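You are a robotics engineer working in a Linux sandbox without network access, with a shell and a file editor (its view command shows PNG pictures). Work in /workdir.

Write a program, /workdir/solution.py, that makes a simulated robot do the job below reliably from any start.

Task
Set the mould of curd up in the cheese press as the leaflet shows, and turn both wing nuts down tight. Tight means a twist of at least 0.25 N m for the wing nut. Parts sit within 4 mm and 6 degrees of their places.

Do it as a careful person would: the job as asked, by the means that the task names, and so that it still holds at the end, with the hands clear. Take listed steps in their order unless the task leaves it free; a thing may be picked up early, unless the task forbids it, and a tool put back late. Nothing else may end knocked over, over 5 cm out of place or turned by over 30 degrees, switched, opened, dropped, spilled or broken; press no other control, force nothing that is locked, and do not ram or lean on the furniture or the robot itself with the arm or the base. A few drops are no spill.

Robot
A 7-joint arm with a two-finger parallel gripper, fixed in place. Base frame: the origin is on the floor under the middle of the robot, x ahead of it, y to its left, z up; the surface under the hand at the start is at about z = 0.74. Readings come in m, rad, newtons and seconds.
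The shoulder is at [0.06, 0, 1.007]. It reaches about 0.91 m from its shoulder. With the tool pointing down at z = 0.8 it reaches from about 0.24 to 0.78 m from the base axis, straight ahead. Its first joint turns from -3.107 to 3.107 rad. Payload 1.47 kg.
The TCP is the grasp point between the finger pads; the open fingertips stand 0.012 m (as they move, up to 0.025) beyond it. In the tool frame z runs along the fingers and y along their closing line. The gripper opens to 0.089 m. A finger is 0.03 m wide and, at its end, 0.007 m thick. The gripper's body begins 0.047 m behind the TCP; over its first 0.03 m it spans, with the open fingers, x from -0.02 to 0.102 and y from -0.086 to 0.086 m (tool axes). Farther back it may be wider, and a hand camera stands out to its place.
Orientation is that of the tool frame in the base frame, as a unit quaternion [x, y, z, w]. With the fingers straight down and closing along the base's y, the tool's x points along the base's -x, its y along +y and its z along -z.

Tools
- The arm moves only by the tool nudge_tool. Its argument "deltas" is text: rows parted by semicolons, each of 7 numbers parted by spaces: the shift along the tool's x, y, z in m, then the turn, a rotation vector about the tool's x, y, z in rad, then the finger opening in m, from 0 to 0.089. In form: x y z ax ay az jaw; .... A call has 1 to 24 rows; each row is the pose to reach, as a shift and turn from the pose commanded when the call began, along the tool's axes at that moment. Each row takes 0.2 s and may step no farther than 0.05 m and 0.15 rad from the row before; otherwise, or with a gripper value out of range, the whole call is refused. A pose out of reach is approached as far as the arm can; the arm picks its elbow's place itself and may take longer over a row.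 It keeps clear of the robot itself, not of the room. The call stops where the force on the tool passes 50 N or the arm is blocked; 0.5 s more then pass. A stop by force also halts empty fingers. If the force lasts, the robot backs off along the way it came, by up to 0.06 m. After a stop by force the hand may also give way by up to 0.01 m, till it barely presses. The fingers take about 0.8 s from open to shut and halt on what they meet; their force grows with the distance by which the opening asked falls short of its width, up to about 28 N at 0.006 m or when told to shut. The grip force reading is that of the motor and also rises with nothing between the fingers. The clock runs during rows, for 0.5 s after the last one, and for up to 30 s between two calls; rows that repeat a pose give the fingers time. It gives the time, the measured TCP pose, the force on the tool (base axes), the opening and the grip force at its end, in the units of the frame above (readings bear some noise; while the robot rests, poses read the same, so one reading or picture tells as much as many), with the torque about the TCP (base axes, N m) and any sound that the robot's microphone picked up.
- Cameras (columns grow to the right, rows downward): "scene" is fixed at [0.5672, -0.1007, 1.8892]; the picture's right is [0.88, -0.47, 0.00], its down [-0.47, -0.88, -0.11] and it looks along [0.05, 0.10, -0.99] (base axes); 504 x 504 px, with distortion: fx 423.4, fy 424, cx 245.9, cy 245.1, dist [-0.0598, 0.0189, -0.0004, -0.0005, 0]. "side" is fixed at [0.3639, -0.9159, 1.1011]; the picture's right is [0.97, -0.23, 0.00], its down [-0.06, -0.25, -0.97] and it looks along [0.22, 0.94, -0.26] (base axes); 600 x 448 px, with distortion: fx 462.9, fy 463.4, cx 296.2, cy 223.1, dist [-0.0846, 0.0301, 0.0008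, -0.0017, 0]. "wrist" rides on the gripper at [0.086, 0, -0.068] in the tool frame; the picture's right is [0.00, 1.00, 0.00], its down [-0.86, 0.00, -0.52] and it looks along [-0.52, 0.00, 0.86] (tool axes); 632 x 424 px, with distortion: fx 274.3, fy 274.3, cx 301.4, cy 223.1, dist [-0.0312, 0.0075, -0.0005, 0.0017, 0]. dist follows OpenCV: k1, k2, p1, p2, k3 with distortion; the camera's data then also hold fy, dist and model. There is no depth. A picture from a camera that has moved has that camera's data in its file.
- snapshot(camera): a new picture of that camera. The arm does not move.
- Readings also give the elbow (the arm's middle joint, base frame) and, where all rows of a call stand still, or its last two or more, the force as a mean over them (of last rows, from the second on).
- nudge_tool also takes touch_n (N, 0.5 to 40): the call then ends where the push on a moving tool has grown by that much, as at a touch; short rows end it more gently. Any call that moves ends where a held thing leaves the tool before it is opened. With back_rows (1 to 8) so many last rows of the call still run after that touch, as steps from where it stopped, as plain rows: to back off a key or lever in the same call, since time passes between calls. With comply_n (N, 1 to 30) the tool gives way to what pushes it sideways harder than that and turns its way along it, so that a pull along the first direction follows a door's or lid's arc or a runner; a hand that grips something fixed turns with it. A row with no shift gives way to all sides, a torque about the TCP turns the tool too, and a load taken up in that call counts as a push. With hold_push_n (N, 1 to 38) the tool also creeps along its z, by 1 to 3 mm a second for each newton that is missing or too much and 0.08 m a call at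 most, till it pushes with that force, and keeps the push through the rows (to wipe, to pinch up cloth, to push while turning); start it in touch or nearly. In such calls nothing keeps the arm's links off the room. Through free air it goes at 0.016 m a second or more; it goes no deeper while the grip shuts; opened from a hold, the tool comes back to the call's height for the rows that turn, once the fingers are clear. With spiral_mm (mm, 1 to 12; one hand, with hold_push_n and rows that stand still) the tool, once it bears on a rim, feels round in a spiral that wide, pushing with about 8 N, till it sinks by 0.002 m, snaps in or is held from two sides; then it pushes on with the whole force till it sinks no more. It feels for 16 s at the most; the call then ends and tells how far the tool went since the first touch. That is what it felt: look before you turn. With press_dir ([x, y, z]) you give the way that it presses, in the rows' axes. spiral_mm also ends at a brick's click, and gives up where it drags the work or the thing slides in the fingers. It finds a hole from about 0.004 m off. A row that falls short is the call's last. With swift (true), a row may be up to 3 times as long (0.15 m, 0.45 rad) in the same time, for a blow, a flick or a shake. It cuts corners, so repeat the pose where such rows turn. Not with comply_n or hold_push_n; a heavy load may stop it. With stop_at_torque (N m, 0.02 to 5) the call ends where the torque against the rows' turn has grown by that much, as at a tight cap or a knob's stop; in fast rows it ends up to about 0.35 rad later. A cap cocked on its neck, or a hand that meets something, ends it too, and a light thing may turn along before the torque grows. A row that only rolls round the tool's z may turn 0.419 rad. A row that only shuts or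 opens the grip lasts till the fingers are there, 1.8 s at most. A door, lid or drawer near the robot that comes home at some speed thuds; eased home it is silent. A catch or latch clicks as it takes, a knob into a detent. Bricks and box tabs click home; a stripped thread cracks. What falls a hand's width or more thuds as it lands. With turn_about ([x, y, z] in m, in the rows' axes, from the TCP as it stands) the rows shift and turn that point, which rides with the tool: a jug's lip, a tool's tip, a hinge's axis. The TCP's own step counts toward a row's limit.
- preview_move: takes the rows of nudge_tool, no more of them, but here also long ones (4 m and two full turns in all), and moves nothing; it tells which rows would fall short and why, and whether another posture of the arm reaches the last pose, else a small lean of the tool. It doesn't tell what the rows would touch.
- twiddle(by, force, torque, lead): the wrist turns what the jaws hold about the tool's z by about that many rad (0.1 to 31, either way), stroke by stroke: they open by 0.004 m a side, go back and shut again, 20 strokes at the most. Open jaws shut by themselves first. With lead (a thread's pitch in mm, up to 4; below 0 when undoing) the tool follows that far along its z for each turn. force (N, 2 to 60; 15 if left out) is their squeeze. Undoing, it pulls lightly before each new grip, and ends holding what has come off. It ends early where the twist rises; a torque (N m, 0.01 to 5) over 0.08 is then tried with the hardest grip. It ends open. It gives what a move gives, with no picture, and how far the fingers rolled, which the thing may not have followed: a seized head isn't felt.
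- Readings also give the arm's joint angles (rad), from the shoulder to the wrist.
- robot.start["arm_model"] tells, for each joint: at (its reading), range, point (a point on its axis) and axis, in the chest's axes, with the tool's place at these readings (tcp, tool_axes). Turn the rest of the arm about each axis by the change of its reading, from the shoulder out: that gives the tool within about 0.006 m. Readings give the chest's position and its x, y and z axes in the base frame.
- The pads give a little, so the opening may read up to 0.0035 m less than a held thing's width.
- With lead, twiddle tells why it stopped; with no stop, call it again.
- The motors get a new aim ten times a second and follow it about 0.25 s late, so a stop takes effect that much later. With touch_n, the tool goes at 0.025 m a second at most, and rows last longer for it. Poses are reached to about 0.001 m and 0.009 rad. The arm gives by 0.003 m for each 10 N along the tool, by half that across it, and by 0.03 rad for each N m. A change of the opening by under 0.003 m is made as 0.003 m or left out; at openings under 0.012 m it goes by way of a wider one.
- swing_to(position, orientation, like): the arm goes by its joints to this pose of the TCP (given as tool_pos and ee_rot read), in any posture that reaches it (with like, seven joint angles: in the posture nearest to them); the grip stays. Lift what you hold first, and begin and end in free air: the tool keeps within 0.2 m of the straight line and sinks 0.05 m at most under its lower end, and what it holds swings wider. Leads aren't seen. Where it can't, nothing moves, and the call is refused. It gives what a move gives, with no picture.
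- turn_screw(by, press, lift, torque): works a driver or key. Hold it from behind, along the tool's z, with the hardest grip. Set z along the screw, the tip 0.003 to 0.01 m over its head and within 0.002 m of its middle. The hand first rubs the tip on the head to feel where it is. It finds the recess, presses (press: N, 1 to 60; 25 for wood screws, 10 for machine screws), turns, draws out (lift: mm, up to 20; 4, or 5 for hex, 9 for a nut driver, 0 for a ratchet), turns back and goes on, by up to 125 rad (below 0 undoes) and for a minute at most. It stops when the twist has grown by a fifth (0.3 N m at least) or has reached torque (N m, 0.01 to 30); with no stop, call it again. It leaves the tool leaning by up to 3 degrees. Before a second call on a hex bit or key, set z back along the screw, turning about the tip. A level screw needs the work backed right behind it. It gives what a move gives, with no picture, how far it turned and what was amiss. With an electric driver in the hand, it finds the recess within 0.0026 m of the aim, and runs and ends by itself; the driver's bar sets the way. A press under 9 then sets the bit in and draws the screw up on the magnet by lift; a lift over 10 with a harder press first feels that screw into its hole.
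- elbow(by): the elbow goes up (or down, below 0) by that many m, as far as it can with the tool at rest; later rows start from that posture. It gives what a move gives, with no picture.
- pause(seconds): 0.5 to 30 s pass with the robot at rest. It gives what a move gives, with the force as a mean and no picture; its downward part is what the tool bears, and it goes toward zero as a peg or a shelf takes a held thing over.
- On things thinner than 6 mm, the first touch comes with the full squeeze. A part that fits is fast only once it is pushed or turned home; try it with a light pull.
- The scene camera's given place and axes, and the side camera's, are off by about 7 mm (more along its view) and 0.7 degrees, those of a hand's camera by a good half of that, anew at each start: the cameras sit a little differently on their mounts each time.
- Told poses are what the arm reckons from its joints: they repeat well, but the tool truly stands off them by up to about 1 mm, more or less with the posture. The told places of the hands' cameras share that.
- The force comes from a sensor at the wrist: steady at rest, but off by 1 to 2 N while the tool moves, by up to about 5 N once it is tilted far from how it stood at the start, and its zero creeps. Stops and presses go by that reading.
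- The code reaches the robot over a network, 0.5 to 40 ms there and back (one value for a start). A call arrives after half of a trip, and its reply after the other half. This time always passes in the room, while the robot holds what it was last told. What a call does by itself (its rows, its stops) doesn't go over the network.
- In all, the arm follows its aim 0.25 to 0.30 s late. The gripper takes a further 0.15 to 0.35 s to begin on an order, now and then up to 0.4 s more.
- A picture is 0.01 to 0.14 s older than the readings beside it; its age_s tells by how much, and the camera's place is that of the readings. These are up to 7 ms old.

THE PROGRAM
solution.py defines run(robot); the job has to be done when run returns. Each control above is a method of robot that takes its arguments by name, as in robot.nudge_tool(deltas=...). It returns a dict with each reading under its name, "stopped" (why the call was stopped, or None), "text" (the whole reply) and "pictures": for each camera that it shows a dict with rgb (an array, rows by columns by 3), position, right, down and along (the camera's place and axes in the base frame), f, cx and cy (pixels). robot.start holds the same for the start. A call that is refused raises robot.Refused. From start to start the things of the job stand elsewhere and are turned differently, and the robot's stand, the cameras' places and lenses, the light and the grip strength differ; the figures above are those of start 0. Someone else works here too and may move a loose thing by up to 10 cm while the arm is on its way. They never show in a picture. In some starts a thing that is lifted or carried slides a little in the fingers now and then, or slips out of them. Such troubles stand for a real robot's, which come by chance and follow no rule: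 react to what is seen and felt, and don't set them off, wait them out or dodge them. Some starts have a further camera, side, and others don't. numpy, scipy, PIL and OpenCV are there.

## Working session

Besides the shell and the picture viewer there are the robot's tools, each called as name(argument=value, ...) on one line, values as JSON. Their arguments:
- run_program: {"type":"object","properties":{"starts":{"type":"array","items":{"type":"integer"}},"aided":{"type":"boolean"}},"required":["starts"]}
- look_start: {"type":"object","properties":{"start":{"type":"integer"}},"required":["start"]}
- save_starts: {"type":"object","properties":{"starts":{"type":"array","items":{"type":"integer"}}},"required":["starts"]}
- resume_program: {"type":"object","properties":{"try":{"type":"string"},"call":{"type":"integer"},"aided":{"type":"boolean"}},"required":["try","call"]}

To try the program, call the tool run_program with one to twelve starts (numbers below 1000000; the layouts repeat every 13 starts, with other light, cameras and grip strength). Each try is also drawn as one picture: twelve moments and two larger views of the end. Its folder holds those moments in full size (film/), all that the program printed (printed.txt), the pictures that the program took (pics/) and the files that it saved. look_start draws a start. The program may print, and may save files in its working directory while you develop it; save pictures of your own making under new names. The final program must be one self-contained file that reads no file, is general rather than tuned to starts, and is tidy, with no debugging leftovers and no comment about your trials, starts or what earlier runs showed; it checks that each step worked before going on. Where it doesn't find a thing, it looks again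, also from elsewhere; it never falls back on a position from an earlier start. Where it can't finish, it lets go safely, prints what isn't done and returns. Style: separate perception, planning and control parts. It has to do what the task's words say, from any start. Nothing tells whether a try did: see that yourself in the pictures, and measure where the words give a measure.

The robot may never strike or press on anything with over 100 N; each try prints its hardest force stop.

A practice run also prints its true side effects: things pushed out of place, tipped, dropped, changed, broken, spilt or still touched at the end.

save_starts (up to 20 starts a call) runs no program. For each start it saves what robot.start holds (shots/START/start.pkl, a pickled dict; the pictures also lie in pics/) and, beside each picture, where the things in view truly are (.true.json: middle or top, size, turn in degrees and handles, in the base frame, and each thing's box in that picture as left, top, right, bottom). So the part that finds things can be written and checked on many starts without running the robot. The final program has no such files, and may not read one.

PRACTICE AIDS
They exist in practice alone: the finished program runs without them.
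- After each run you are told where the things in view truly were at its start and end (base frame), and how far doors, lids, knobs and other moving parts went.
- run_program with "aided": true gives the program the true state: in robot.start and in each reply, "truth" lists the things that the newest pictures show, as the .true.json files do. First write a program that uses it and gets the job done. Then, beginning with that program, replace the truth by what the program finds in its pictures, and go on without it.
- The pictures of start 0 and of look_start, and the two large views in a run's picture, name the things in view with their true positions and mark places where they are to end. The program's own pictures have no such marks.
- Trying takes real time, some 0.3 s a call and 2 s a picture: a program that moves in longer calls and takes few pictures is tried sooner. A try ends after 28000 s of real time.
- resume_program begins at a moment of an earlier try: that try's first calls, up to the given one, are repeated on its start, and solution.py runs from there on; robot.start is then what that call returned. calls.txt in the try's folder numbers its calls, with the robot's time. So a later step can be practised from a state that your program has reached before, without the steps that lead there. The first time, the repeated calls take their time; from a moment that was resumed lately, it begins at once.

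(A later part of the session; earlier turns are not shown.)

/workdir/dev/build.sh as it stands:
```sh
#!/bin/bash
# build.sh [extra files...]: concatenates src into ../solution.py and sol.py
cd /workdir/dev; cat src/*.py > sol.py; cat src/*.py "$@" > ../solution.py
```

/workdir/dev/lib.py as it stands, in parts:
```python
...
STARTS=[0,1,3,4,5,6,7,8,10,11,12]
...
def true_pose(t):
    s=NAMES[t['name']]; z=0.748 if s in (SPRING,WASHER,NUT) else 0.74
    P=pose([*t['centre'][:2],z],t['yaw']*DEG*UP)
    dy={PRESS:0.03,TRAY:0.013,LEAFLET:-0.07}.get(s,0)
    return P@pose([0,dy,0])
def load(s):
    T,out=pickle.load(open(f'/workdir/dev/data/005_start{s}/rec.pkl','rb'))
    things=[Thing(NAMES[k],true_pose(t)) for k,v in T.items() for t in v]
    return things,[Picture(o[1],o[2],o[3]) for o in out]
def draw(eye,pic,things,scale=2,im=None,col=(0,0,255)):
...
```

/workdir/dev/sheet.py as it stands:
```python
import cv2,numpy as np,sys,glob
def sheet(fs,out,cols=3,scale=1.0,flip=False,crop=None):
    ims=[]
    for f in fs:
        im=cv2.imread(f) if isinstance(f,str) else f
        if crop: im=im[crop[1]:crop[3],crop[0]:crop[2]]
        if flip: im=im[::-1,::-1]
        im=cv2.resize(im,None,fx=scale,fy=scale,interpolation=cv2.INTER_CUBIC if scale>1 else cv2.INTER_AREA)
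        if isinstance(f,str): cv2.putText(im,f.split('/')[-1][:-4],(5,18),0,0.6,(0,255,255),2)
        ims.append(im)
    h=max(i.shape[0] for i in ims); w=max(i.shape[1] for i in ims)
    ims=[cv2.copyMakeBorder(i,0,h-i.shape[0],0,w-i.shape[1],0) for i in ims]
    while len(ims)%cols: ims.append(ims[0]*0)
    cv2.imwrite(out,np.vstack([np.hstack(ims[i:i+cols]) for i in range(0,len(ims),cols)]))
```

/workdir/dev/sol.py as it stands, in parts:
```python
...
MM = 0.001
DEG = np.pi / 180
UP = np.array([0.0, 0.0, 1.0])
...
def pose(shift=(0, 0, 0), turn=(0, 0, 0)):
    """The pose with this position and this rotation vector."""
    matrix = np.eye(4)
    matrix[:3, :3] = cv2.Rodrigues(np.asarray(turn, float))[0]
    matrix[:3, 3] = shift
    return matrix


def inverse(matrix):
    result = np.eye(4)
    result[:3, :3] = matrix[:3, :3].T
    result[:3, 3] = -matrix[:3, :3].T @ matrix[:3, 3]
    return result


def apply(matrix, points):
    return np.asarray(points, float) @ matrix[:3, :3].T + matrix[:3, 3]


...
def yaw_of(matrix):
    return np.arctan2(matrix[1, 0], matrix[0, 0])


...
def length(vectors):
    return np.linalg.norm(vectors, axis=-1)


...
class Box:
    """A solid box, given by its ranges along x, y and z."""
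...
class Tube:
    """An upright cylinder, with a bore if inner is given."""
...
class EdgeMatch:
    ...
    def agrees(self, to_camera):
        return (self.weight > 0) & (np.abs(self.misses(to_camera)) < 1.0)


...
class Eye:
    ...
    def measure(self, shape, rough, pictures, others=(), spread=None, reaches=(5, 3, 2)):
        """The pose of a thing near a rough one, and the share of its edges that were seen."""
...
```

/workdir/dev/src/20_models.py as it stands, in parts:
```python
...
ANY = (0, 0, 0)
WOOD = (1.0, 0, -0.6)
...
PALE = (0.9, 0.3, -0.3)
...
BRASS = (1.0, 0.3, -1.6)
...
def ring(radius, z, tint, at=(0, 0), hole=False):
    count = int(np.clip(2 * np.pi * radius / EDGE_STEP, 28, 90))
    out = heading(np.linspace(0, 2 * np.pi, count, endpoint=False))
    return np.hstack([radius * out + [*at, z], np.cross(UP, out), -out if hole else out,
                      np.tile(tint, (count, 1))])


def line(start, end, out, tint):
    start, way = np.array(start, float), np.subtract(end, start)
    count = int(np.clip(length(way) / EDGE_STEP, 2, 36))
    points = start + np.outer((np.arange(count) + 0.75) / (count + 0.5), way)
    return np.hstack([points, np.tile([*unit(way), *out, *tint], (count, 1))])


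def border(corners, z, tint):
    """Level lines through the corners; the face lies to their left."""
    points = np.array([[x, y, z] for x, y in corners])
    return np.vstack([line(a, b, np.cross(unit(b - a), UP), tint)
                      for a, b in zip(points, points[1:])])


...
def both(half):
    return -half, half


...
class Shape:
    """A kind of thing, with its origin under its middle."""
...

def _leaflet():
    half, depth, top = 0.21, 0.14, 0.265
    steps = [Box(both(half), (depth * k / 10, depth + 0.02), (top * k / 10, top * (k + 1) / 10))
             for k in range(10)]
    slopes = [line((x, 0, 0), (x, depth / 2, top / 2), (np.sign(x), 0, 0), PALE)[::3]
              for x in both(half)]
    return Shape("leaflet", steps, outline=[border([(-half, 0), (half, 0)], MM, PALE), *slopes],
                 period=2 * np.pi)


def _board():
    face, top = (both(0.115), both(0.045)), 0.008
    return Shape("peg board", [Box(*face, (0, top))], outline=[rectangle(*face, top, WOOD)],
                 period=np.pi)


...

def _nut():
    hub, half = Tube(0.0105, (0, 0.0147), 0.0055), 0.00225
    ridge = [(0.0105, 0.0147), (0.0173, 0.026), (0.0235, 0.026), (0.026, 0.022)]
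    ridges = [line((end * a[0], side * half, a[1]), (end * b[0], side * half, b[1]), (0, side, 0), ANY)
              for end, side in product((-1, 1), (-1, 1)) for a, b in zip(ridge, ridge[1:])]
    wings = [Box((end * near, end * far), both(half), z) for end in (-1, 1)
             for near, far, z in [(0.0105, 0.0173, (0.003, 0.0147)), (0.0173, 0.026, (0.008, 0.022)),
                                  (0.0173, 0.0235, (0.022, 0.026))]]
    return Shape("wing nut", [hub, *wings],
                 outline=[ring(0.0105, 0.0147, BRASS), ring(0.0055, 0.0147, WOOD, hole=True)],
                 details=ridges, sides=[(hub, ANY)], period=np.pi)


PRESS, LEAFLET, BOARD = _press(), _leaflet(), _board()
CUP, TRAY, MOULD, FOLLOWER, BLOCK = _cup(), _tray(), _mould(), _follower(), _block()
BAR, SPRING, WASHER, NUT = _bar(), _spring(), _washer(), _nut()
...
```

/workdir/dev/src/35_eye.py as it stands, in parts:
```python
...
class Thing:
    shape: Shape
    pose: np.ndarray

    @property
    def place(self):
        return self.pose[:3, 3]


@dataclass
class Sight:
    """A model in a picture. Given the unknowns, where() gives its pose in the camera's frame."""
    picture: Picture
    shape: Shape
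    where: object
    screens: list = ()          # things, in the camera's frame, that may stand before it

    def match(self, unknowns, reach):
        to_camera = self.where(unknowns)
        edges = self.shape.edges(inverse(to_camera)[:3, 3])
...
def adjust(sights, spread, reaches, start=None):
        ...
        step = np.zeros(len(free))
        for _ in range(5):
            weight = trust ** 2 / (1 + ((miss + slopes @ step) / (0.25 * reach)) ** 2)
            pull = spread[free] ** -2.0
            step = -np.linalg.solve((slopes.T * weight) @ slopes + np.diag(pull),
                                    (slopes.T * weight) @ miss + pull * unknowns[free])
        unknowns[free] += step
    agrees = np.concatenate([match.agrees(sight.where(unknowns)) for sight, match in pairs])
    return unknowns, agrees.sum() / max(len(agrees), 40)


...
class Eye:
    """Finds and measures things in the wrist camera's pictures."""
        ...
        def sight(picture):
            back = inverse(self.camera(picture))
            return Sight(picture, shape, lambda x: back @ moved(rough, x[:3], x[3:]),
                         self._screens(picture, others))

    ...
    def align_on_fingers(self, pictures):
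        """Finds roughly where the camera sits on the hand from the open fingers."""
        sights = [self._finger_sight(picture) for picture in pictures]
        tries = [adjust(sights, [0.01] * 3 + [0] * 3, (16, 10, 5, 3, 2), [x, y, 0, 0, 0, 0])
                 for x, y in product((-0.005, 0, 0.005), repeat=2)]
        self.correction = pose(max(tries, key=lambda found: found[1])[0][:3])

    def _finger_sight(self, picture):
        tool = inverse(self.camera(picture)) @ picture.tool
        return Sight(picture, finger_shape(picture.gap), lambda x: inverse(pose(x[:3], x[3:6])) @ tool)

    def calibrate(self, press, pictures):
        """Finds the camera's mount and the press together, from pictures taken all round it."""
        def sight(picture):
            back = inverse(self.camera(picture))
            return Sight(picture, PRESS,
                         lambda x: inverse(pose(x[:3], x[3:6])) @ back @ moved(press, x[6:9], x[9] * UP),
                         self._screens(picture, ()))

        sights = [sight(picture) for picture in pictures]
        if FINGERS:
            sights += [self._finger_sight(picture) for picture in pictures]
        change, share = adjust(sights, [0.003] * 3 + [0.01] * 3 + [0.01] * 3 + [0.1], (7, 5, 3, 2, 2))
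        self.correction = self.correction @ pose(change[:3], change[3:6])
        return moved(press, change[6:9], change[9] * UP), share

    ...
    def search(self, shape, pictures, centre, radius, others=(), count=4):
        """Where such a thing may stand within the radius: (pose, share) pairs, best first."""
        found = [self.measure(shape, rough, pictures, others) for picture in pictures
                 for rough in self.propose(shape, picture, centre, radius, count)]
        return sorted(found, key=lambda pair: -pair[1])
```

```bash
cd /workdir/dev; python - <<'E'
p='src/35_eye.py'; s=open(p).read()
s=s.replace('''        sights = [sight(picture) for picture in pictures]
        if FINGERS:
            sights += [self._finger_sight(picture) for picture in pictures]
''','''        sights = [*map(sight, pictures), *map(self._finger_sight, pictures)]
''')
s=s.replace("return unknowns, agrees.sum() / max(len(agrees), 40)","return unknowns, float(agrees.sum() / max(len(agrees), 40))")
open(p,'w').write(s)
E
./build.sh t4.py; cat > e4.py <<'E'
from lib import *
C={}
for s in STARTS:
    things,pics=load(s); eye=Eye()
    P=[t for t in things if t.shape is PRESS][0].pose
    eye.align_on_fingers(pics[:3])
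    p,sh=eye.calibrate(P,pics[:7]); C[s]=(eye.correction,p)
    print('start',s)
    for shape in (LEAFLET,BOARD,TRAY,BAR,MOULD,FOLLOWER,BLOCK,CUP,SPRING,WASHER,NUT):
        t0=time.time()
        if shape in (SPRING,WASHER,NUT):
            b=[t for t in things if t.shape is BOARD][0]
            f=eye.search(shape,pics[7:],b.place+0.008*UP,0.2,[Thing(PRESS,p)],count=6)
        else: f=eye.search(shape,pics[:3],np.array([0.6,0.05,0.74]),0.6,[Thing(PRESS,p)])
        u=[]
        for q,sh in f:
            if all(length(q[:3,3]-v[:3,3])>0.005 for v,_ in u): u.append((q,sh))
        tr=[t for t in things if t.shape is shape]
        print(f'  {shape.name:13s} {time.time()-t0:.1f}s',' '.join(f'{sh:.2f}@{min(length(q[:2,3]-t.place[:2]) for t in tr)*1e3:.1f}' for q,sh in u[:4]))
pickle.dump(C,open('data/cal005.pkl','wb'))
E
python e4.py > /tmp/e4.txt; for n in leaflet 'peg b' tray 'press bar' mould follower block cup spring washer nut; do grep "$n" /tmp/e4.txt; done
```

```text
  leaflet       2.4s 0.89@24.9 0.89@70.8 0.89@33.6 0.88@50.8
  leaflet       2.2s 0.96@1025.0 0.93@25.1 0.80@1001.1 0.72@1172.6
  leaflet       1.9s 0.85@25.3 0.76@36.9 0.68@62.8 0.65@76.8
  leaflet       1.9s 0.94@24.4 0.77@44.5 0.54@618.8 0.52@689.5
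  leaflet       2.1s 0.98@23.5 0.84@69.9 0.83@39.0 0.42@608.3
  leaflet       2.2s 0.87@24.6 0.86@69.8 0.84@33.5 0.81@26.7
  leaflet       2.0s 0.96@23.5 0.88@1095.2 0.82@50.3 0.79@38.0
  leaflet       2.2s 0.92@25.3 0.89@33.5 0.83@70.9 0.53@697.9
  leaflet       1.7s 0.89@25.4 0.45@682.6 0.42@760.6 0.42@624.7
  leaflet       1.9s 0.92@26.4 0.85@976.1 0.85@69.7 0.79@42.3
  leaflet       2.2s 0.95@25.0 0.86@32.5 0.79@69.9 0.75@39.1
  peg board     0.3s 0.99@0.1 0.48@292.3 0.47@304.3 0.47@264.6
  peg board     0.4s 0.98@1.3 0.61@286.1 0.54@281.0 0.54@248.2
  peg board     0.3s 0.97@0.3 0.58@321.2 0.57@337.6 0.54@326.0
  peg board     0.3s 0.97@0.9 0.50@259.4 0.49@292.2 0.48@281.5
  peg board     0.3s 0.94@1.0 0.37@98.5 0.34@323.8 0.31@310.1
  peg board     0.3s 0.99@1.2 0.59@268.6 0.55@277.8 0.51@307.5
  peg board     0.3s 0.97@0.4 0.51@326.8 0.35@283.3 0.27@306.3
  peg board     0.3s 1.00@0.5 0.50@292.4 0.42@300.4 0.40@263.7
  peg board     0.3s 0.99@0.9 0.66@331.9 0.63@286.9 0.58@289.7
  peg board     0.3s 0.99@2.5 0.65@297.2 0.58@261.1 0.58@293.9
  peg board     0.3s 0.96@1.8 0.61@299.0 0.47@358.1 0.47@306.9
  whey tray     1.0s 1.00@0.3 0.88@308.8 0.68@217.7 0.58@566.5
  whey tray     1.2s 1.00@0.7 0.45@236.9 0.44@946.0 0.44@276.0
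  whey tray     1.1s 1.00@224.4 0.99@0.6 0.90@299.5 0.62@916.3
  whey tray     1.0s 1.00@0.4 1.00@211.8 0.88@189.3 0.55@288.8
  whey tray     1.0s 1.00@0.9 1.00@313.4 1.00@218.3 0.52@213.0
  whey tray     1.1s 1.00@0.9 1.00@244.7 0.90@324.5 0.55@319.3
  whey tray     1.3s 1.00@0.6 1.00@316.6 0.98@287.3 0.90@219.8
  whey tray     1.1s 1.00@0.6 0.66@333.0 0.63@274.2 0.57@235.3
  whey tray     1.1s 1.00@1.2 0.90@178.4 0.52@217.8 0.47@251.9
  whey tray     1.0s 1.00@186.2 0.94@2.1 0.49@225.3 0.47@258.2
  whey tray     1.0s 1.00@0.6 0.53@204.9 0.36@180.2 0.35@235.6
  press bar     0.4s 0.89@0.0 0.87@0.3 0.47@25.3 0.46@24.6
  press bar     0.5s 0.90@0.6 0.78@0.6 0.44@25.7 0.32@67.1
  press bar     0.4s 0.98@297.8 0.88@0.6 0.78@0.2 0.47@24.6
  press bar     0.4s 0.97@0.4 0.81@0.8 0.56@24.9 0.54@25.1
  press bar     0.5s 0.90@1.0 0.84@0.7 0.45@25.1 0.44@24.3
  press bar     0.5s 0.85@1.1 0.82@0.8 0.45@25.9 0.44@24.5
  press bar     0.4s 0.88@0.1 0.86@1.0 0.68@295.4 0.48@164.0
  press bar     0.4s 0.98@1.3 0.82@0.6 0.56@25.9 0.32@104.7
  press bar     0.4s 0.97@0.9 0.86@0.5 0.52@25.0 0.40@25.0
  press bar     0.4s 0.96@0.7 0.82@1.1 0.52@25.6 0.43@24.3
  press bar     0.4s 0.92@0.3 0.87@0.6 0.50@25.1 0.46@25.0
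  mould         0.5s 0.88@1.1 0.24@180.6 0.22@627.7 0.18@579.2
  mould         0.5s 0.92@0.2 0.25@565.6 0.21@660.7 0.19@142.6
  mould         0.5s 0.88@1.5 0.24@43.4 0.19@175.7 0.19@624.8
  mould         0.5s 0.94@0.9 0.27@613.1 0.25@571.9 0.23@653.7
  mould         0.5s 0.93@0.3 0.21@147.6 0.20@545.6 0.19@673.3
  mould         0.7s 0.93@0.2 0.26@554.2 0.22@651.4 0.21@167.4
  mould         0.5s 0.92@0.3 0.32@496.8 0.32@602.3 0.18@190.1
  mould         0.5s 0.93@0.8 0.29@535.7 0.23@477.6 0.22@194.3
  mould         0.5s 0.93@0.6 0.28@591.6 0.25@555.8 0.22@178.4
  mould         0.5s 0.86@2.3 0.22@526.9 0.19@518.9 0.18@27.9
  mould         0.5s 0.93@0.5 0.22@644.9 0.22@159.6 0.19@567.3
  follower      0.5s 0.79@0.6 0.20@441.1 0.20@264.9 0.19@261.9
  follower      0.6s 0.83@0.7 0.25@509.5 0.12@229.7
  follower      0.5s 0.86@0.5 0.20@548.6 0.18@642.5 0.18@587.1
  follower      0.6s 0.82@0.4 0.22@462.8 0.21@275.0 0.20@308.0
  follower      0.5s 0.88@0.9 0.22@249.9 0.19@598.5 0.17@344.4
  follower      0.5s 0.87@1.1 0.28@464.3 0.22@496.3 0.19@544.1
  follower      0.6s 0.81@1.0 0.20@247.8 0.18@450.1 0.16@205.3
  follower      0.5s 0.84@0.8 0.18@135.5 0.17@128.0 0.16@157.2
  follower      0.5s 0.80@1.5 0.21@537.4 0.19@202.9 0.18@248.9
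  follower      0.5s 0.83@1.1 0.18@177.6 0.17@208.9 0.09@204.2
  follower      0.5s 0.81@0.6 0.23@508.3 0.16@280.8 0.15@288.4
  pusher block  1.5s 0.89@0.2 0.53@436.9 0.20@327.4 0.17@484.6
  pusher block  1.7s 0.85@0.3 0.57@485.5 0.30@569.8 0.20@528.7
  pusher block  1.5s 0.87@1.0 0.25@694.3 0.16@464.9 0.14@553.5
  pusher block  1.6s 0.87@0.9 0.53@489.8 0.24@593.3 0.17@356.8
  pusher block  1.8s 0.90@1.1 0.23@600.5 0.22@582.6 0.19@314.9
  pusher block  1.5s 0.87@1.2 0.62@458.7 0.23@735.4 0.21@710.5
  pusher block  1.6s 0.91@0.8 0.15@279.6 0.13@416.6 0.11@434.5
  pusher block  1.6s 0.87@0.3 0.19@625.9 0.17@614.5 0.17@353.7
  pusher block  1.6s 0.90@1.3 0.24@360.5 0.24@525.2 0.23@617.8
  pusher block  1.7s 0.90@1.0 0.32@406.0 0.19@570.7 0.14@518.6
  pusher block  1.6s 0.84@0.8 0.50@473.9 0.24@544.2 0.19@609.2
  whey cup      0.9s 0.74@1.3 0.24@337.3 0.20@543.3 0.18@381.1
  whey cup      0.8s 0.75@1.2 0.23@275.1 0.18@271.3 0.17@338.9
  whey cup      0.8s 0.80@0.8 0.24@308.8 0.20@269.5 0.17@301.5
  whey cup      0.9s 0.72@1.2 0.27@420.6 0.22@408.3 0.22@373.3
  whey cup      1.0s 0.80@0.8 0.23@322.4 0.20@227.3 0.17@530.2
  whey cup      0.9s 0.80@0.1 0.27@481.1 0.26@273.8 0.19@470.0
  whey cup      1.0s 0.75@0.1 0.25@358.3 0.22@295.8 0.21@302.0
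  whey cup      0.9s 0.74@0.4 0.30@224.8 0.23@328.6 0.21@489.4
  whey cup      1.0s 0.72@0.6 0.26@526.4 0.22@539.9 0.22@309.0
  whey cup      1.0s 0.73@0.7 0.19@574.6 0.16@310.3 0.15@456.8
  whey cup      0.9s 0.76@1.4 0.27@710.5 0.21@314.5 0.17@522.6
  spring        0.2s 0.89@0.7 0.78@0.1 0.36@18.5 0.35@132.0
  spring        0.2s 0.79@0.8 0.77@0.6 0.43@98.2 0.41@18.3
  spring        0.1s 0.87@0.8 0.80@0.1 0.45@138.4 0.33@127.0
  spring        0.2s 0.82@0.2 0.77@0.2 0.43@17.8 0.33@126.3
  spring        0.2s 0.87@0.6 0.74@0.5 0.30@51.3 0.28@104.8
  spring        0.2s 0.88@0.5 0.78@0.2 0.45@114.4 0.37@78.4
  spring        0.2s 0.88@0.6 0.86@0.8 0.45@115.6 0.44@101.0
  spring        0.2s 0.84@0.8 0.82@0.5 0.36@18.4 0.36@122.3
  spring        0.2s 0.86@0.3 0.78@0.3 0.36@18.3 0.33@133.7
  spring        0.2s 0.89@1.3 0.82@1.5 0.39@83.2 0.38@17.2
  spring        0.2s 0.86@1.0 0.75@0.6 0.41@13.7 0.36@18.1
  washer        0.2s 1.00@0.9 1.00@0.6 0.44@167.0 0.39@102.6
  washer        0.2s 1.00@0.4 1.00@0.7 0.37@54.2 0.35@65.8
  washer        0.2s 1.00@0.2 1.00@0.4 0.37@90.0 0.35@133.6
  washer        0.2s 1.00@0.7 0.99@0.4 0.37@55.1 0.37@144.1
  washer        0.2s 1.00@0.9 1.00@1.2 0.38@105.6 0.37@162.1
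  washer        0.2s 1.00@0.8 1.00@0.5 0.39@61.1 0.38@165.3
  washer        0.2s 1.00@0.8 1.00@1.1 0.40@109.4 0.40@113.8
  washer        0.2s 1.00@0.2 1.00@0.5 0.37@153.8 0.35@54.5
  washer        0.2s 1.00@0.7 1.00@0.7 0.39@61.6 0.36@54.6
  washer        0.3s 1.00@1.0 1.00@0.9 0.41@96.4 0.37@89.9
  washer        0.2s 1.00@0.9 1.00@0.2 0.35@60.1 0.33@126.6
  wing nut      0.5s 0.63@1.1 0.57@0.6 0.34@154.2 0.33@15.5
  wing nut      0.5s 0.87@0.4 0.58@0.8 0.33@97.6 0.33@16.4
  wing nut      0.5s 0.79@0.6 0.63@0.5 0.36@69.3 0.31@199.7
  wing nut      0.5s 0.74@0.4 0.60@0.2 0.41@139.2 0.33@15.4
  wing nut      0.5s 0.60@0.5 0.53@1.1 0.31@16.8 0.31@15.3
  wing nut      0.5s 0.65@0.3 0.61@0.8 0.37@14.4 0.35@15.7
  wing nut      0.6s 0.64@0.2 0.63@0.7 0.44@162.6 0.29@205.6
  wing nut      0.5s 0.63@0.2 0.60@0.2 0.42@155.2 0.31@15.4
  wing nut      0.5s 0.89@0.8 0.56@0.5 0.34@134.6 0.30@15.3
  wing nut      0.5s 0.59@0.7 0.58@0.7 0.36@113.4 0.30@15.0
  wing nut      0.5s 0.66@0.9 0.62@0.2 0.49@145.6 0.36@15.0
```

```bash
cd /workdir/dev; cat > e5.py <<'E'
from lib import *
C=pickle.load(open('data/cal005.pkl','rb'))
ims=[]
for s in (3,5):
    things,pics=load(s); eye=Eye(); eye.correction=C[s][0]
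    L=[t for t in things if t.shape is LEAFLET][0].pose@pose([0,-0.025,0])
    half=0.21
    sh=Shape('l',LEAFLET.solids[-1:],outline=[border([(-half,0),(half,0)],MM,PALE),*[line((x,0.025,0.004),(x,0.166,0.265),(np.sign(x),0,0),PALE) for x in both(half)],border([(-half,0.025),(half,0.025)],4*MM,PALE)])
    for i in (1,2,3,7):
        ims.append(draw(eye,pics[i],[Thing(sh,L)],1.5))
sheet(ims,'/workdir/view/a.png',cols=2)
E
python e5.py
```

```text
(no output)
```

View /workdir/view/a.png

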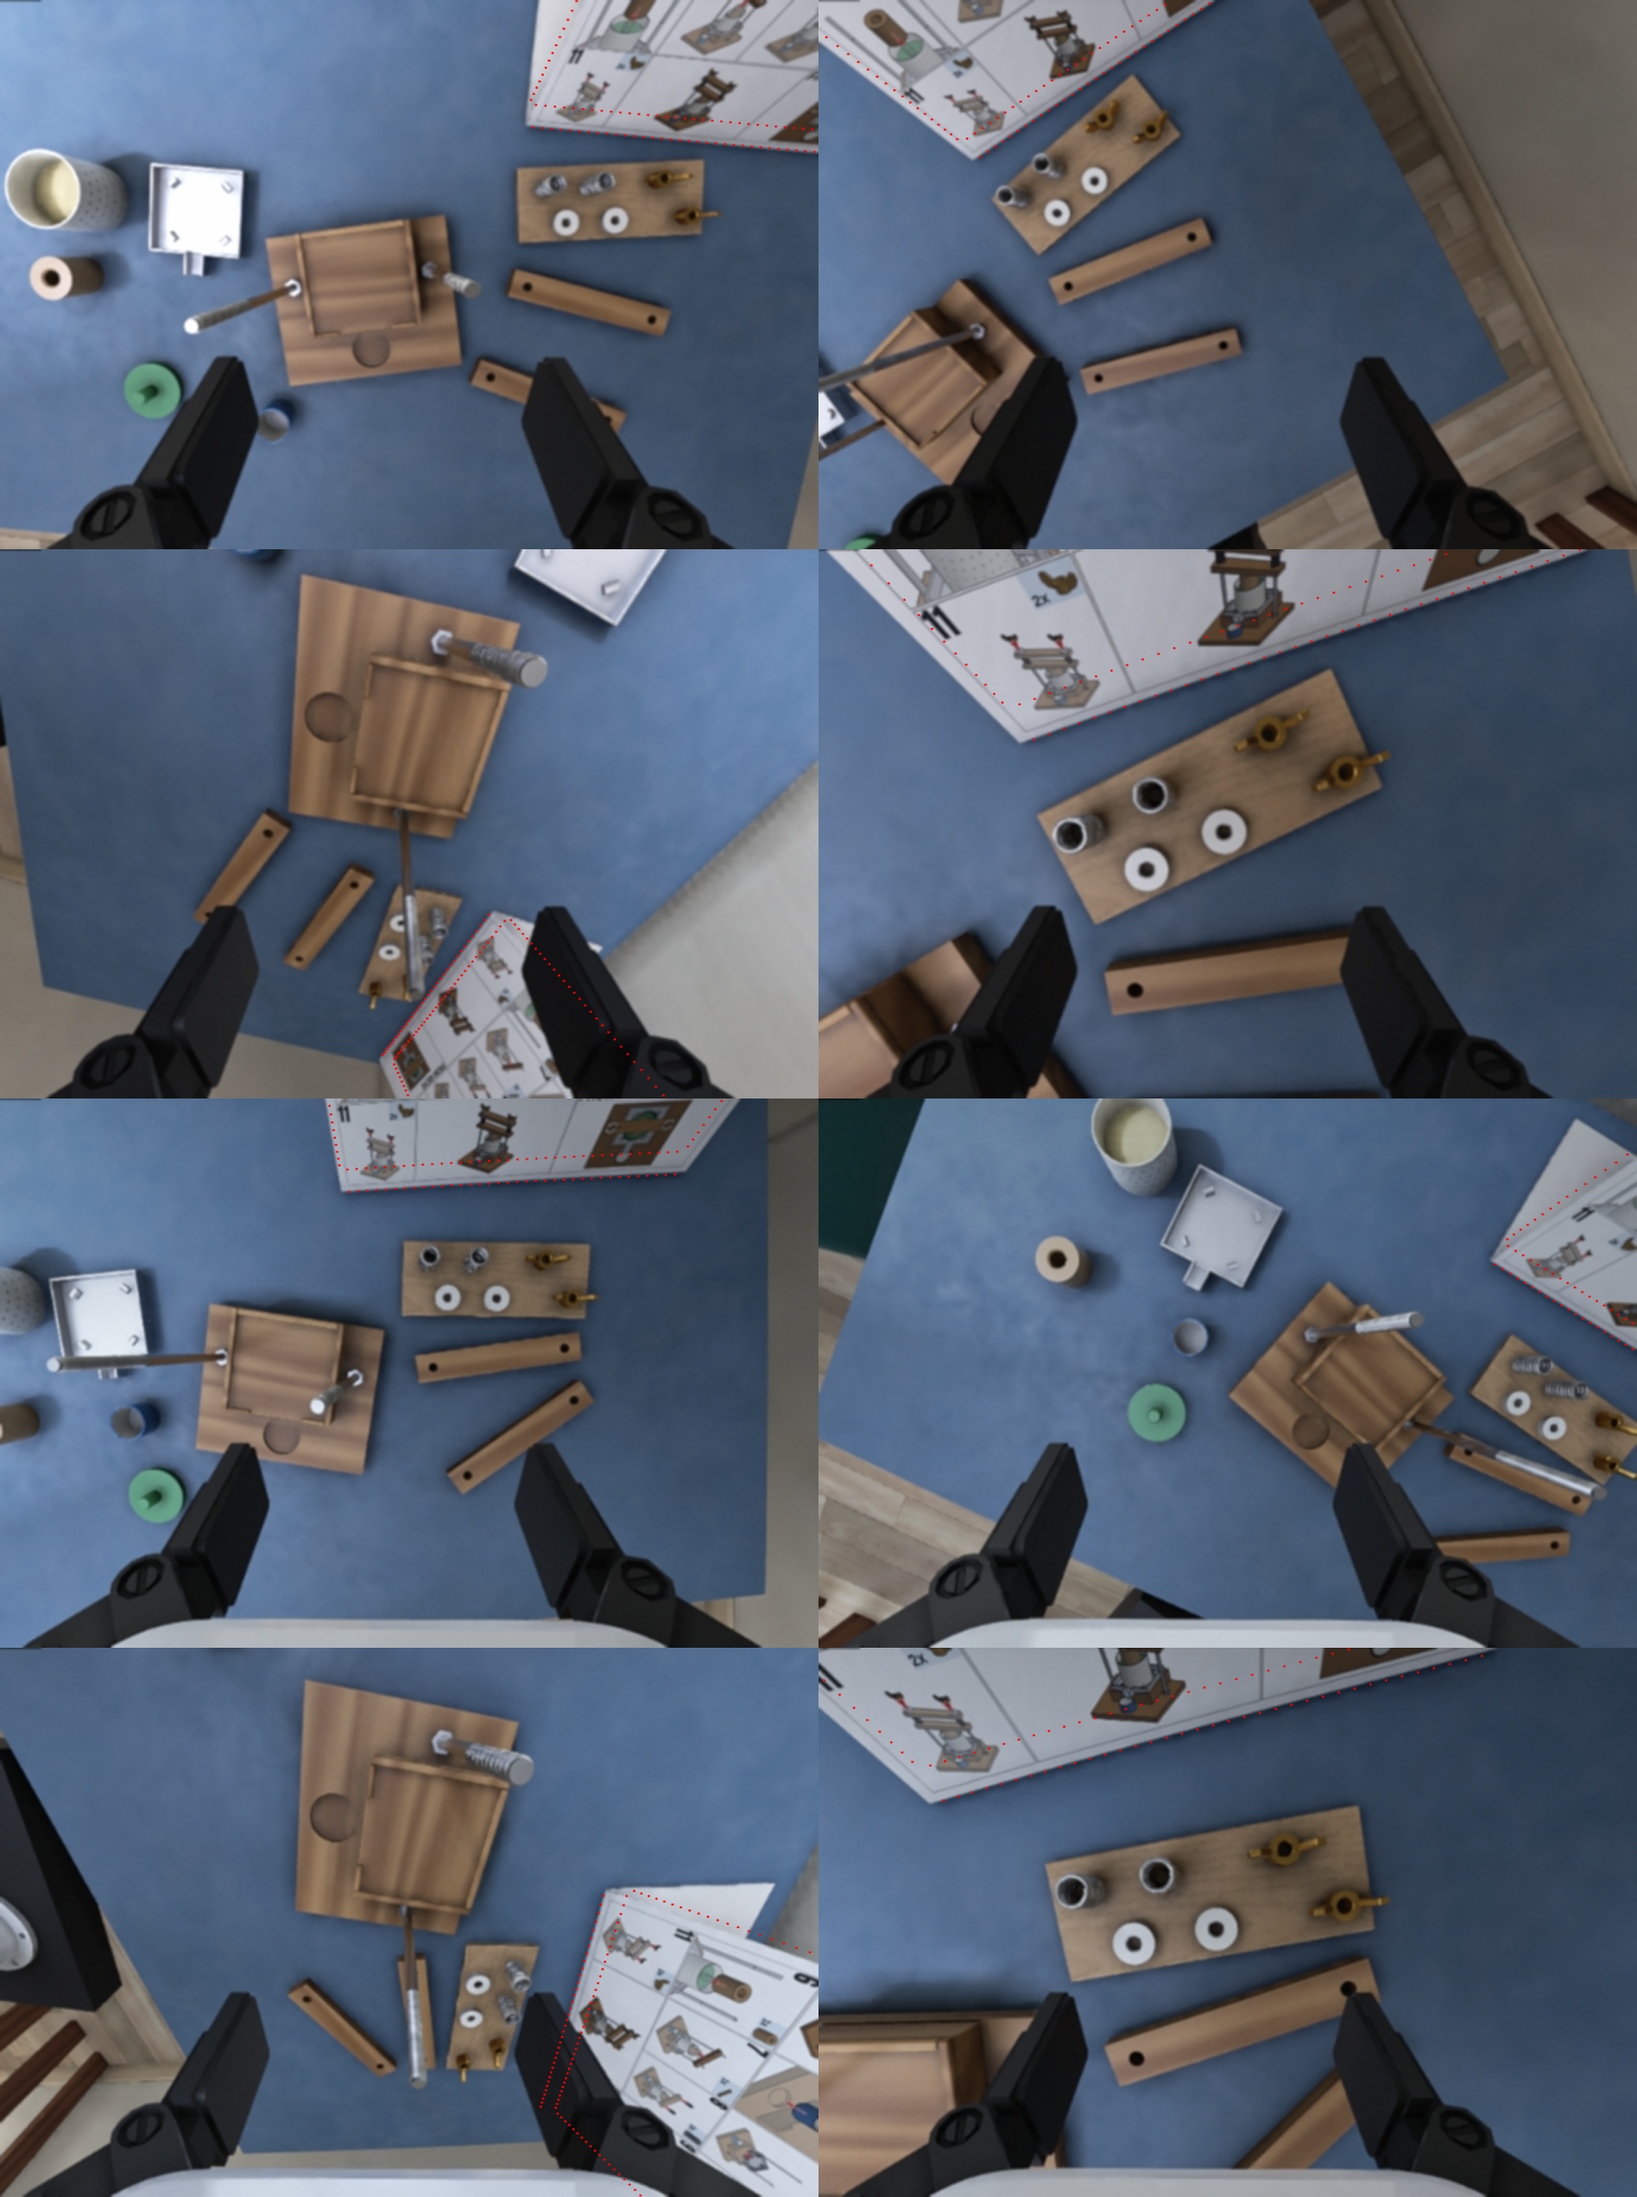

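```bash
cd /workdir/dev; python - <<'E'
p='src/20_models.py'; s=open(p).read()
a=s.index("def _leaflet():"); b=s.index("def _board():")
s=s[:a]+'''def _leaflet():
    half, depth, top = 0.21, 0.14, 0.265
    steps = [Box(both(half), (depth * k / 10, depth * (k + 1) / 10), (top * k / 10, top * (k + 1) / 10))
             for k in range(10)]
    slopes = [line((x, 0, 0), (x, depth / 2, top / 2), (np.sign(x), 0, 0), PALE) for x in both(half)]
    foot = border([(-half, 0.05), (-half, 0), (half, 0), (half, 0.05)], MM, PALE)
    return Shape("leaflet", steps, outline=[foot], details=slopes, period=2 * np.pi)


'''+s[b:]
a=s.index("def _nut():"); b=s.index("PRESS, LEAFLET, BOARD =")
s=s[:a]+'''def _nut():
    hub, half = Tube(0.0105, (0, 0.0147), 0.0055), 0.00225
    corners = [(0.0105, 0.0147), (0.0173, 0.026), (0.0235, 0.026), (0.026, 0.022)]
    rise, crest, fall = ([line((end * a[0], side * half, a[1]), (end * b[0], side * half, b[1]),
                               (0, side, 0), tint) for end, side in product((-1, 1), (-1, 1))]
                         for a, b, tint in zip(corners, corners[1:], (ANY, BRASS, ANY)))
    wings = [Box((end * near, end * far), both(half), z) for end in (-1, 1)
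             for near, far, z in [(0.0105, 0.0173, (0.003, 0.0147)), (0.0173, 0.026, (0.008, 0.022)),
                                  (0.0173, 0.0235, (0.022, 0.026))]]
    return Shape("wing nut", [hub, *wings],
                 outline=[ring(0.0105, 0.0147, BRASS), ring(0.0055, 0.0147, WOOD, hole=True), *crest],
                 details=rise + fall, sides=[(hub, ANY)], period=np.pi)


'''+s[b:]
open(p,'w').write(s)

p='src/35_eye.py'; s=open(p).read()
s=s.replace('''    @property
    def place(self):
        return self.pose[:3, 3]
''','''    @property
    def place(self):
        return self.pose[:3, 3]

    def distance(self, points):
        return self.shape.distance(apply(inverse(self.pose), points))

    def overlaps(self, other):
        """Whether the two would have to stand in one another."""
        apart = length(self.place[:2] - other.place[:2])
        if apart > self.shape.radius + other.shape.radius:
            return False
        inside = other.distance(apply(self.pose, self.shape.skin + 2 * MM * UP)) < 0
        return inside.mean() > 0.05 or length(self.place - other.place) < 0.02 and self.shape is other.shape
''')
open(p,'w').write(s)
E
sed -i 's/LEAFLET:-0.07/LEAFLET:-0.095/' lib.py
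./build.sh t4.py; python - <<'E'
import re
s=open('e4.py').read()
s=s.replace("for shape in (LEAFLET,BOARD,TRAY,BAR,MOULD,FOLLOWER,BLOCK,CUP,SPRING,WASHER,NUT):","for shape in (LEAFLET,TRAY,BAR,NUT,SPRING,WASHER):")
s=s.replace("f=eye.search(shape,pics[7:]","f=eye.search(shape,pics[:3] if shape is not NUT or 1 else pics[7:]")
s=s.replace("            if all(length","            if not Thing(shape,q).overlaps(Thing(PRESS,p)) and all(length")
open('e4.py','w').write(s)
E
python e4.py > /tmp/e4.txt; for n in leaflet tray 'press bar' nut spring washer; do grep "$n" /tmp/e4.txt; done
```

```text
  leaflet       1.3s 0.83@1.4 0.47@11.5 0.43@326.7 0.36@318.2
  leaflet       1.3s 0.60@589.6 0.53@213.4 0.21@455.7 0.16@572.2
  leaflet       1.4s 0.87@0.6 0.65@963.2 0.62@556.0 0.26@419.9
  leaflet       1.4s 0.89@0.9 0.64@441.4 0.49@13.1 0.36@365.5
  leaflet       1.4s 0.95@1.5 0.66@505.4 0.65@461.5 0.11@397.0
  leaflet       1.2s 0.82@0.4 0.65@921.0 0.64@572.1 0.50@165.5
  leaflet       1.3s 0.51@9.2 0.43@562.8 0.27@719.4 0.27@188.5
  leaflet       1.4s 0.84@0.3 0.59@1112.0 0.45@210.4 0.34@157.7
  leaflet       1.2s 0.81@0.5 0.45@287.3 0.37@253.5 0.20@422.4
  leaflet       1.3s 0.54@198.3 0.52@10.2 0.42@153.6 0.30@214.8
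  leaflet       1.3s 0.88@1.4 0.74@1179.1 0.53@214.5 0.41@196.3
  whey tray     1.0s 1.00@0.3 0.58@566.5 0.33@898.5
  whey tray     1.1s 1.00@0.7 0.44@946.0
  whey tray     1.0s 0.99@0.6 0.62@916.3 0.23@443.5
  whey tray     1.1s 1.00@0.4
  whey tray     1.0s 1.00@0.9 0.24@575.8
  whey tray     1.1s 1.00@0.9 0.35@923.4 0.31@906.6 0.27@567.9
  whey tray     1.0s 1.00@0.6
  whey tray     1.0s 1.00@0.6 0.46@681.3 0.36@515.7
  whey tray     1.2s 1.00@1.2
  whey tray     1.0s 0.94@2.1 0.39@574.9
  whey tray     1.0s 1.00@0.6 0.33@640.0 0.19@614.8
  press bar     0.5s 0.89@0.0 0.87@0.3 0.47@25.3 0.46@24.6
  press bar     0.4s 0.90@0.6 0.78@0.6 0.44@25.7 0.32@67.1
  press bar     0.5s 0.88@0.6 0.78@0.2 0.47@24.6 0.46@25.5
  press bar     0.5s 0.97@0.4 0.81@0.8 0.56@24.9 0.54@25.1
  press bar     0.5s 0.90@1.0 0.84@0.7 0.45@25.1 0.44@24.3
  press bar     0.4s 0.85@1.1 0.82@0.8 0.45@25.9 0.44@24.5
  press bar     0.4s 0.88@0.1 0.86@1.0 0.39@26.3 0.36@24.4
  press bar     0.4s 0.98@1.3 0.82@0.6 0.56@25.9 0.32@104.7
  press bar     0.5s 0.97@0.9 0.86@0.5 0.52@25.0 0.40@25.0
  press bar     0.4s 0.96@0.7 0.82@1.1 0.52@25.6 0.43@24.3
  press bar     0.4s 0.92@0.3 0.87@0.6 0.50@25.1 0.46@25.0
  wing nut      1.0s 0.79@0.3 0.78@1.1 0.39@140.7 0.37@150.6
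  wing nut      1.0s 0.78@0.7 0.76@1.1 0.41@15.6 0.39@14.1
  wing nut      1.0s 0.77@0.4 0.73@0.6 0.37@15.0 0.34@16.3
  wing nut      0.9s 0.79@0.3 0.64@0.9 0.46@15.0 0.44@164.8
  wing nut      1.0s 0.74@0.9 0.71@1.2 0.41@15.6 0.37@131.8
  wing nut      0.9s 0.83@1.6 0.82@0.5 0.52@191.1 0.45@15.2
  wing nut      1.0s 0.84@0.7 0.82@0.7 0.49@15.1 0.44@14.3
  wing nut      1.0s 0.90@0.2 0.77@0.2 0.41@127.2 0.40@13.4
  wing nut      0.9s 0.82@0.7 0.79@0.4 0.48@15.4 0.47@15.8
  wing nut      0.9s 0.82@1.7 0.78@1.7 0.39@110.5 0.38@17.8
  wing nut      1.1s 0.77@1.0 0.73@0.5 0.43@140.2 0.42@15.1
  spring        0.2s 0.69@0.6 0.62@0.3 0.36@130.8 0.33@45.1
  spring        0.2s 0.73@0.8 0.68@0.9 0.33@86.4 0.31@50.4
  spring        0.3s 0.64@0.6 0.58@0.1 0.39@86.5 0.37@141.8
  spring        0.2s 0.78@0.8 0.65@0.5 0.40@68.1 0.33@59.5
  spring        0.3s 0.74@1.3 0.66@1.3 0.39@133.3 0.29@55.7
  spring        0.3s 0.81@1.6 0.70@1.2 0.42@114.8 0.41@25.5
  spring        0.2s 0.79@1.6 0.78@1.5 0.50@114.9 0.48@149.1
  spring        0.2s 0.78@0.4 0.77@0.5 0.55@54.3 0.49@124.3
  spring        0.3s 0.79@0.6 0.78@1.2 0.44@58.7 0.41@118.7
  spring        0.2s 0.71@2.1 0.69@3.3 0.47@141.7 0.42@54.5
  spring        0.2s 0.72@2.0 0.60@1.8 0.57@116.5 0.52@127.6
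  washer        0.3s 1.00@0.7 0.95@0.5 0.39@166.6 0.36@61.0
  washer        0.3s 1.00@0.6 0.99@0.8 0.42@54.3 0.39@205.1
  washer        0.4s 0.98@0.5 0.96@0.4 0.37@88.9 0.35@134.5
  washer        0.3s 1.00@0.6 0.99@0.0 0.43@138.5 0.39@20.1
  washer        0.3s 1.00@0.7 1.00@1.4 0.46@57.7 0.43@105.2
  washer        0.3s 1.00@1.1 1.00@1.3 0.44@18.5 0.41@51.5
  washer        0.3s 1.00@0.9 1.00@0.7 0.53@56.3 0.50@60.2
  washer        0.3s 1.00@0.4 0.95@0.7 0.44@59.2 0.41@154.4
  washer        0.7s 1.00@0.6 1.00@0.7 0.53@54.6 0.41@56.4
  washer        0.3s 1.00@1.2 1.00@2.0 0.41@160.3 0.40@89.1
  washer        0.3s 1.00@1.4 1.00@0.7 0.47@55.2 0.41@59.2
```

```bash
cd /workdir/dev; python - <<'E'
p='src/20_models.py'; s=open(p).read()
s=s.replace('''    foot = border([(-half, 0.05), (-half, 0), (half, 0), (half, 0.05)], MM, PALE)
    return Shape("leaflet", steps, outline=[foot], details=slopes, period=2 * np.pi)''','''    foot = border([(-half, 0), (half, 0)], MM, PALE)
    return Shape("leaflet", steps, outline=[foot, *slopes], period=2 * np.pi)''')
open(p,'w').write(s)
E
./build.sh t4.py; sed -i 's/for shape in (LEAFLET,TRAY,BAR,NUT,SPRING,WASHER):/for shape in (LEAFLET,):/' e4.py; python e4.py | grep leaf
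```

```text
  leaflet       2.4s 0.72@1054.0 0.72@0.8 0.68@10.7 0.26@116.8
  leaflet       2.5s 0.89@0.1 0.75@992.8 0.44@528.1 0.43@1156.8
  leaflet       2.4s 0.65@9.1 0.53@1127.0 0.36@464.2 0.35@223.0
  leaflet       2.6s 0.83@0.6 0.75@441.0 0.21@391.6 0.20@237.4
  leaflet       2.6s 0.93@1.5 0.70@507.4 0.54@42.8 0.45@360.1
  leaflet       2.3s 0.84@397.7 0.71@1.6 0.59@16.2 0.53@1078.6
  leaflet       2.6s 0.87@1.5 0.79@1080.9 0.67@411.0 0.62@302.3
  leaflet       2.7s 0.82@0.3 0.81@1094.9 0.61@338.5 0.52@1098.5
  leaflet       2.5s 0.90@481.8 0.78@1165.1 0.73@0.8 0.33@419.7
  leaflet       2.7s 0.85@1.9 0.74@416.2 0.53@509.1 0.51@1118.1
  leaflet       2.5s 0.85@1.1 0.54@1147.5 0.48@318.1 0.29@327.3
```

```bash
cd /workdir/dev; cat > e6.py <<'E'
from lib import *
C=pickle.load(open('data/cal005.pkl','rb'))
for s in STARTS:
    things,pics=load(s); eye=Eye(); eye.correction,p=C[s]
    f=eye.search(LEAFLET,pics[:3],np.array([0.6,0.05,0.74]),0.6,[Thing(PRESS,p)])
    f=[eye.measure(LEAFLET,q,pics[:7],[Thing(PRESS,p)],reaches=(12,8,5,3,2)) for q,_ in f]; f.sort(key=lambda x:-x[1])
    u=[]
    for q,sh in f:
        if all(length(q[:3,3]-v[:3,3])>0.005 for v,_ in u): u.append((q,sh))
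    tr=[t for t in things if t.shape is LEAFLET][0]
    print(s,' | '.join(f'{sh:.2f}@{length(q[:2,3]-tr.place[:2])*1e3:.0f} ({q[0,3]:.2f},{q[1,3]:.2f}) {yaw_of(q)/DEG:.0f}' for q,sh in u[:4]))
E
python e6.py
```

```text
0 0.67@1054 (0.21,0.63) 90 | 0.66@4 (0.80,-0.24) -92 | 0.38@168 (0.71,-0.10) 85 | 0.24@1059 (0.23,0.65) 4
1 0.79@1009 (0.25,0.48) 88 | 0.73@0 (0.80,-0.37) -93 | 0.59@259 (0.67,-0.14) -98 | 0.46@1135 (0.25,0.63) 88
3 0.61@14 (0.81,-0.26) -86 | 0.43@580 (0.58,0.26) 112 | 0.36@1135 (0.16,0.65) 93 | 0.32@409 (0.47,-0.04) -103
4 0.65@1 (0.77,-0.37) -98 | 0.42@441 (0.33,-0.33) -9 | 0.25@237 (0.72,-0.14) 80 | 0.22@336 (0.57,-0.10) -108
5 0.81@2 (0.85,-0.04) -79 | 0.67@498 (0.49,0.30) -94 | 0.58@432 (0.44,0.10) 2 | 0.54@43 (0.81,-0.03) 41
6 0.64@1079 (0.13,0.64) 97 | 0.59@3 (0.81,-0.19) -76 | 0.54@394 (0.42,-0.26) -118 | 0.53@8 (0.81,-0.19) -76
7 0.68@2 (0.74,-0.34) -98 | 0.62@301 (0.52,-0.14) -94 | 0.61@324 (0.49,-0.14) -94 | 0.61@405 (0.59,0.03) -130
8 0.72@221 (0.66,-0.16) 75 | 0.63@2 (0.73,-0.37) -95 | 0.63@212 (0.71,-0.16) 175 | 0.62@338 (0.49,-0.13) -97
10 0.74@482 (0.30,-0.31) -22 | 0.58@2 (0.77,-0.39) -95 | 0.44@1145 (0.26,0.63) 83 | 0.26@417 (0.50,-0.08) -113
11 0.62@4 (0.75,-0.37) -98 | 0.56@1118 (0.30,0.65) -8 | 0.39@416 (0.34,-0.33) -9 | 0.31@522 (0.75,0.15) 93
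12 0.60@2 (0.73,-0.46) -104 | 0.51@1147 (0.34,0.61) -14 | 0.45@316 (0.60,-0.18) -92 | 0.34@321 (0.59,-0.18) 60
```

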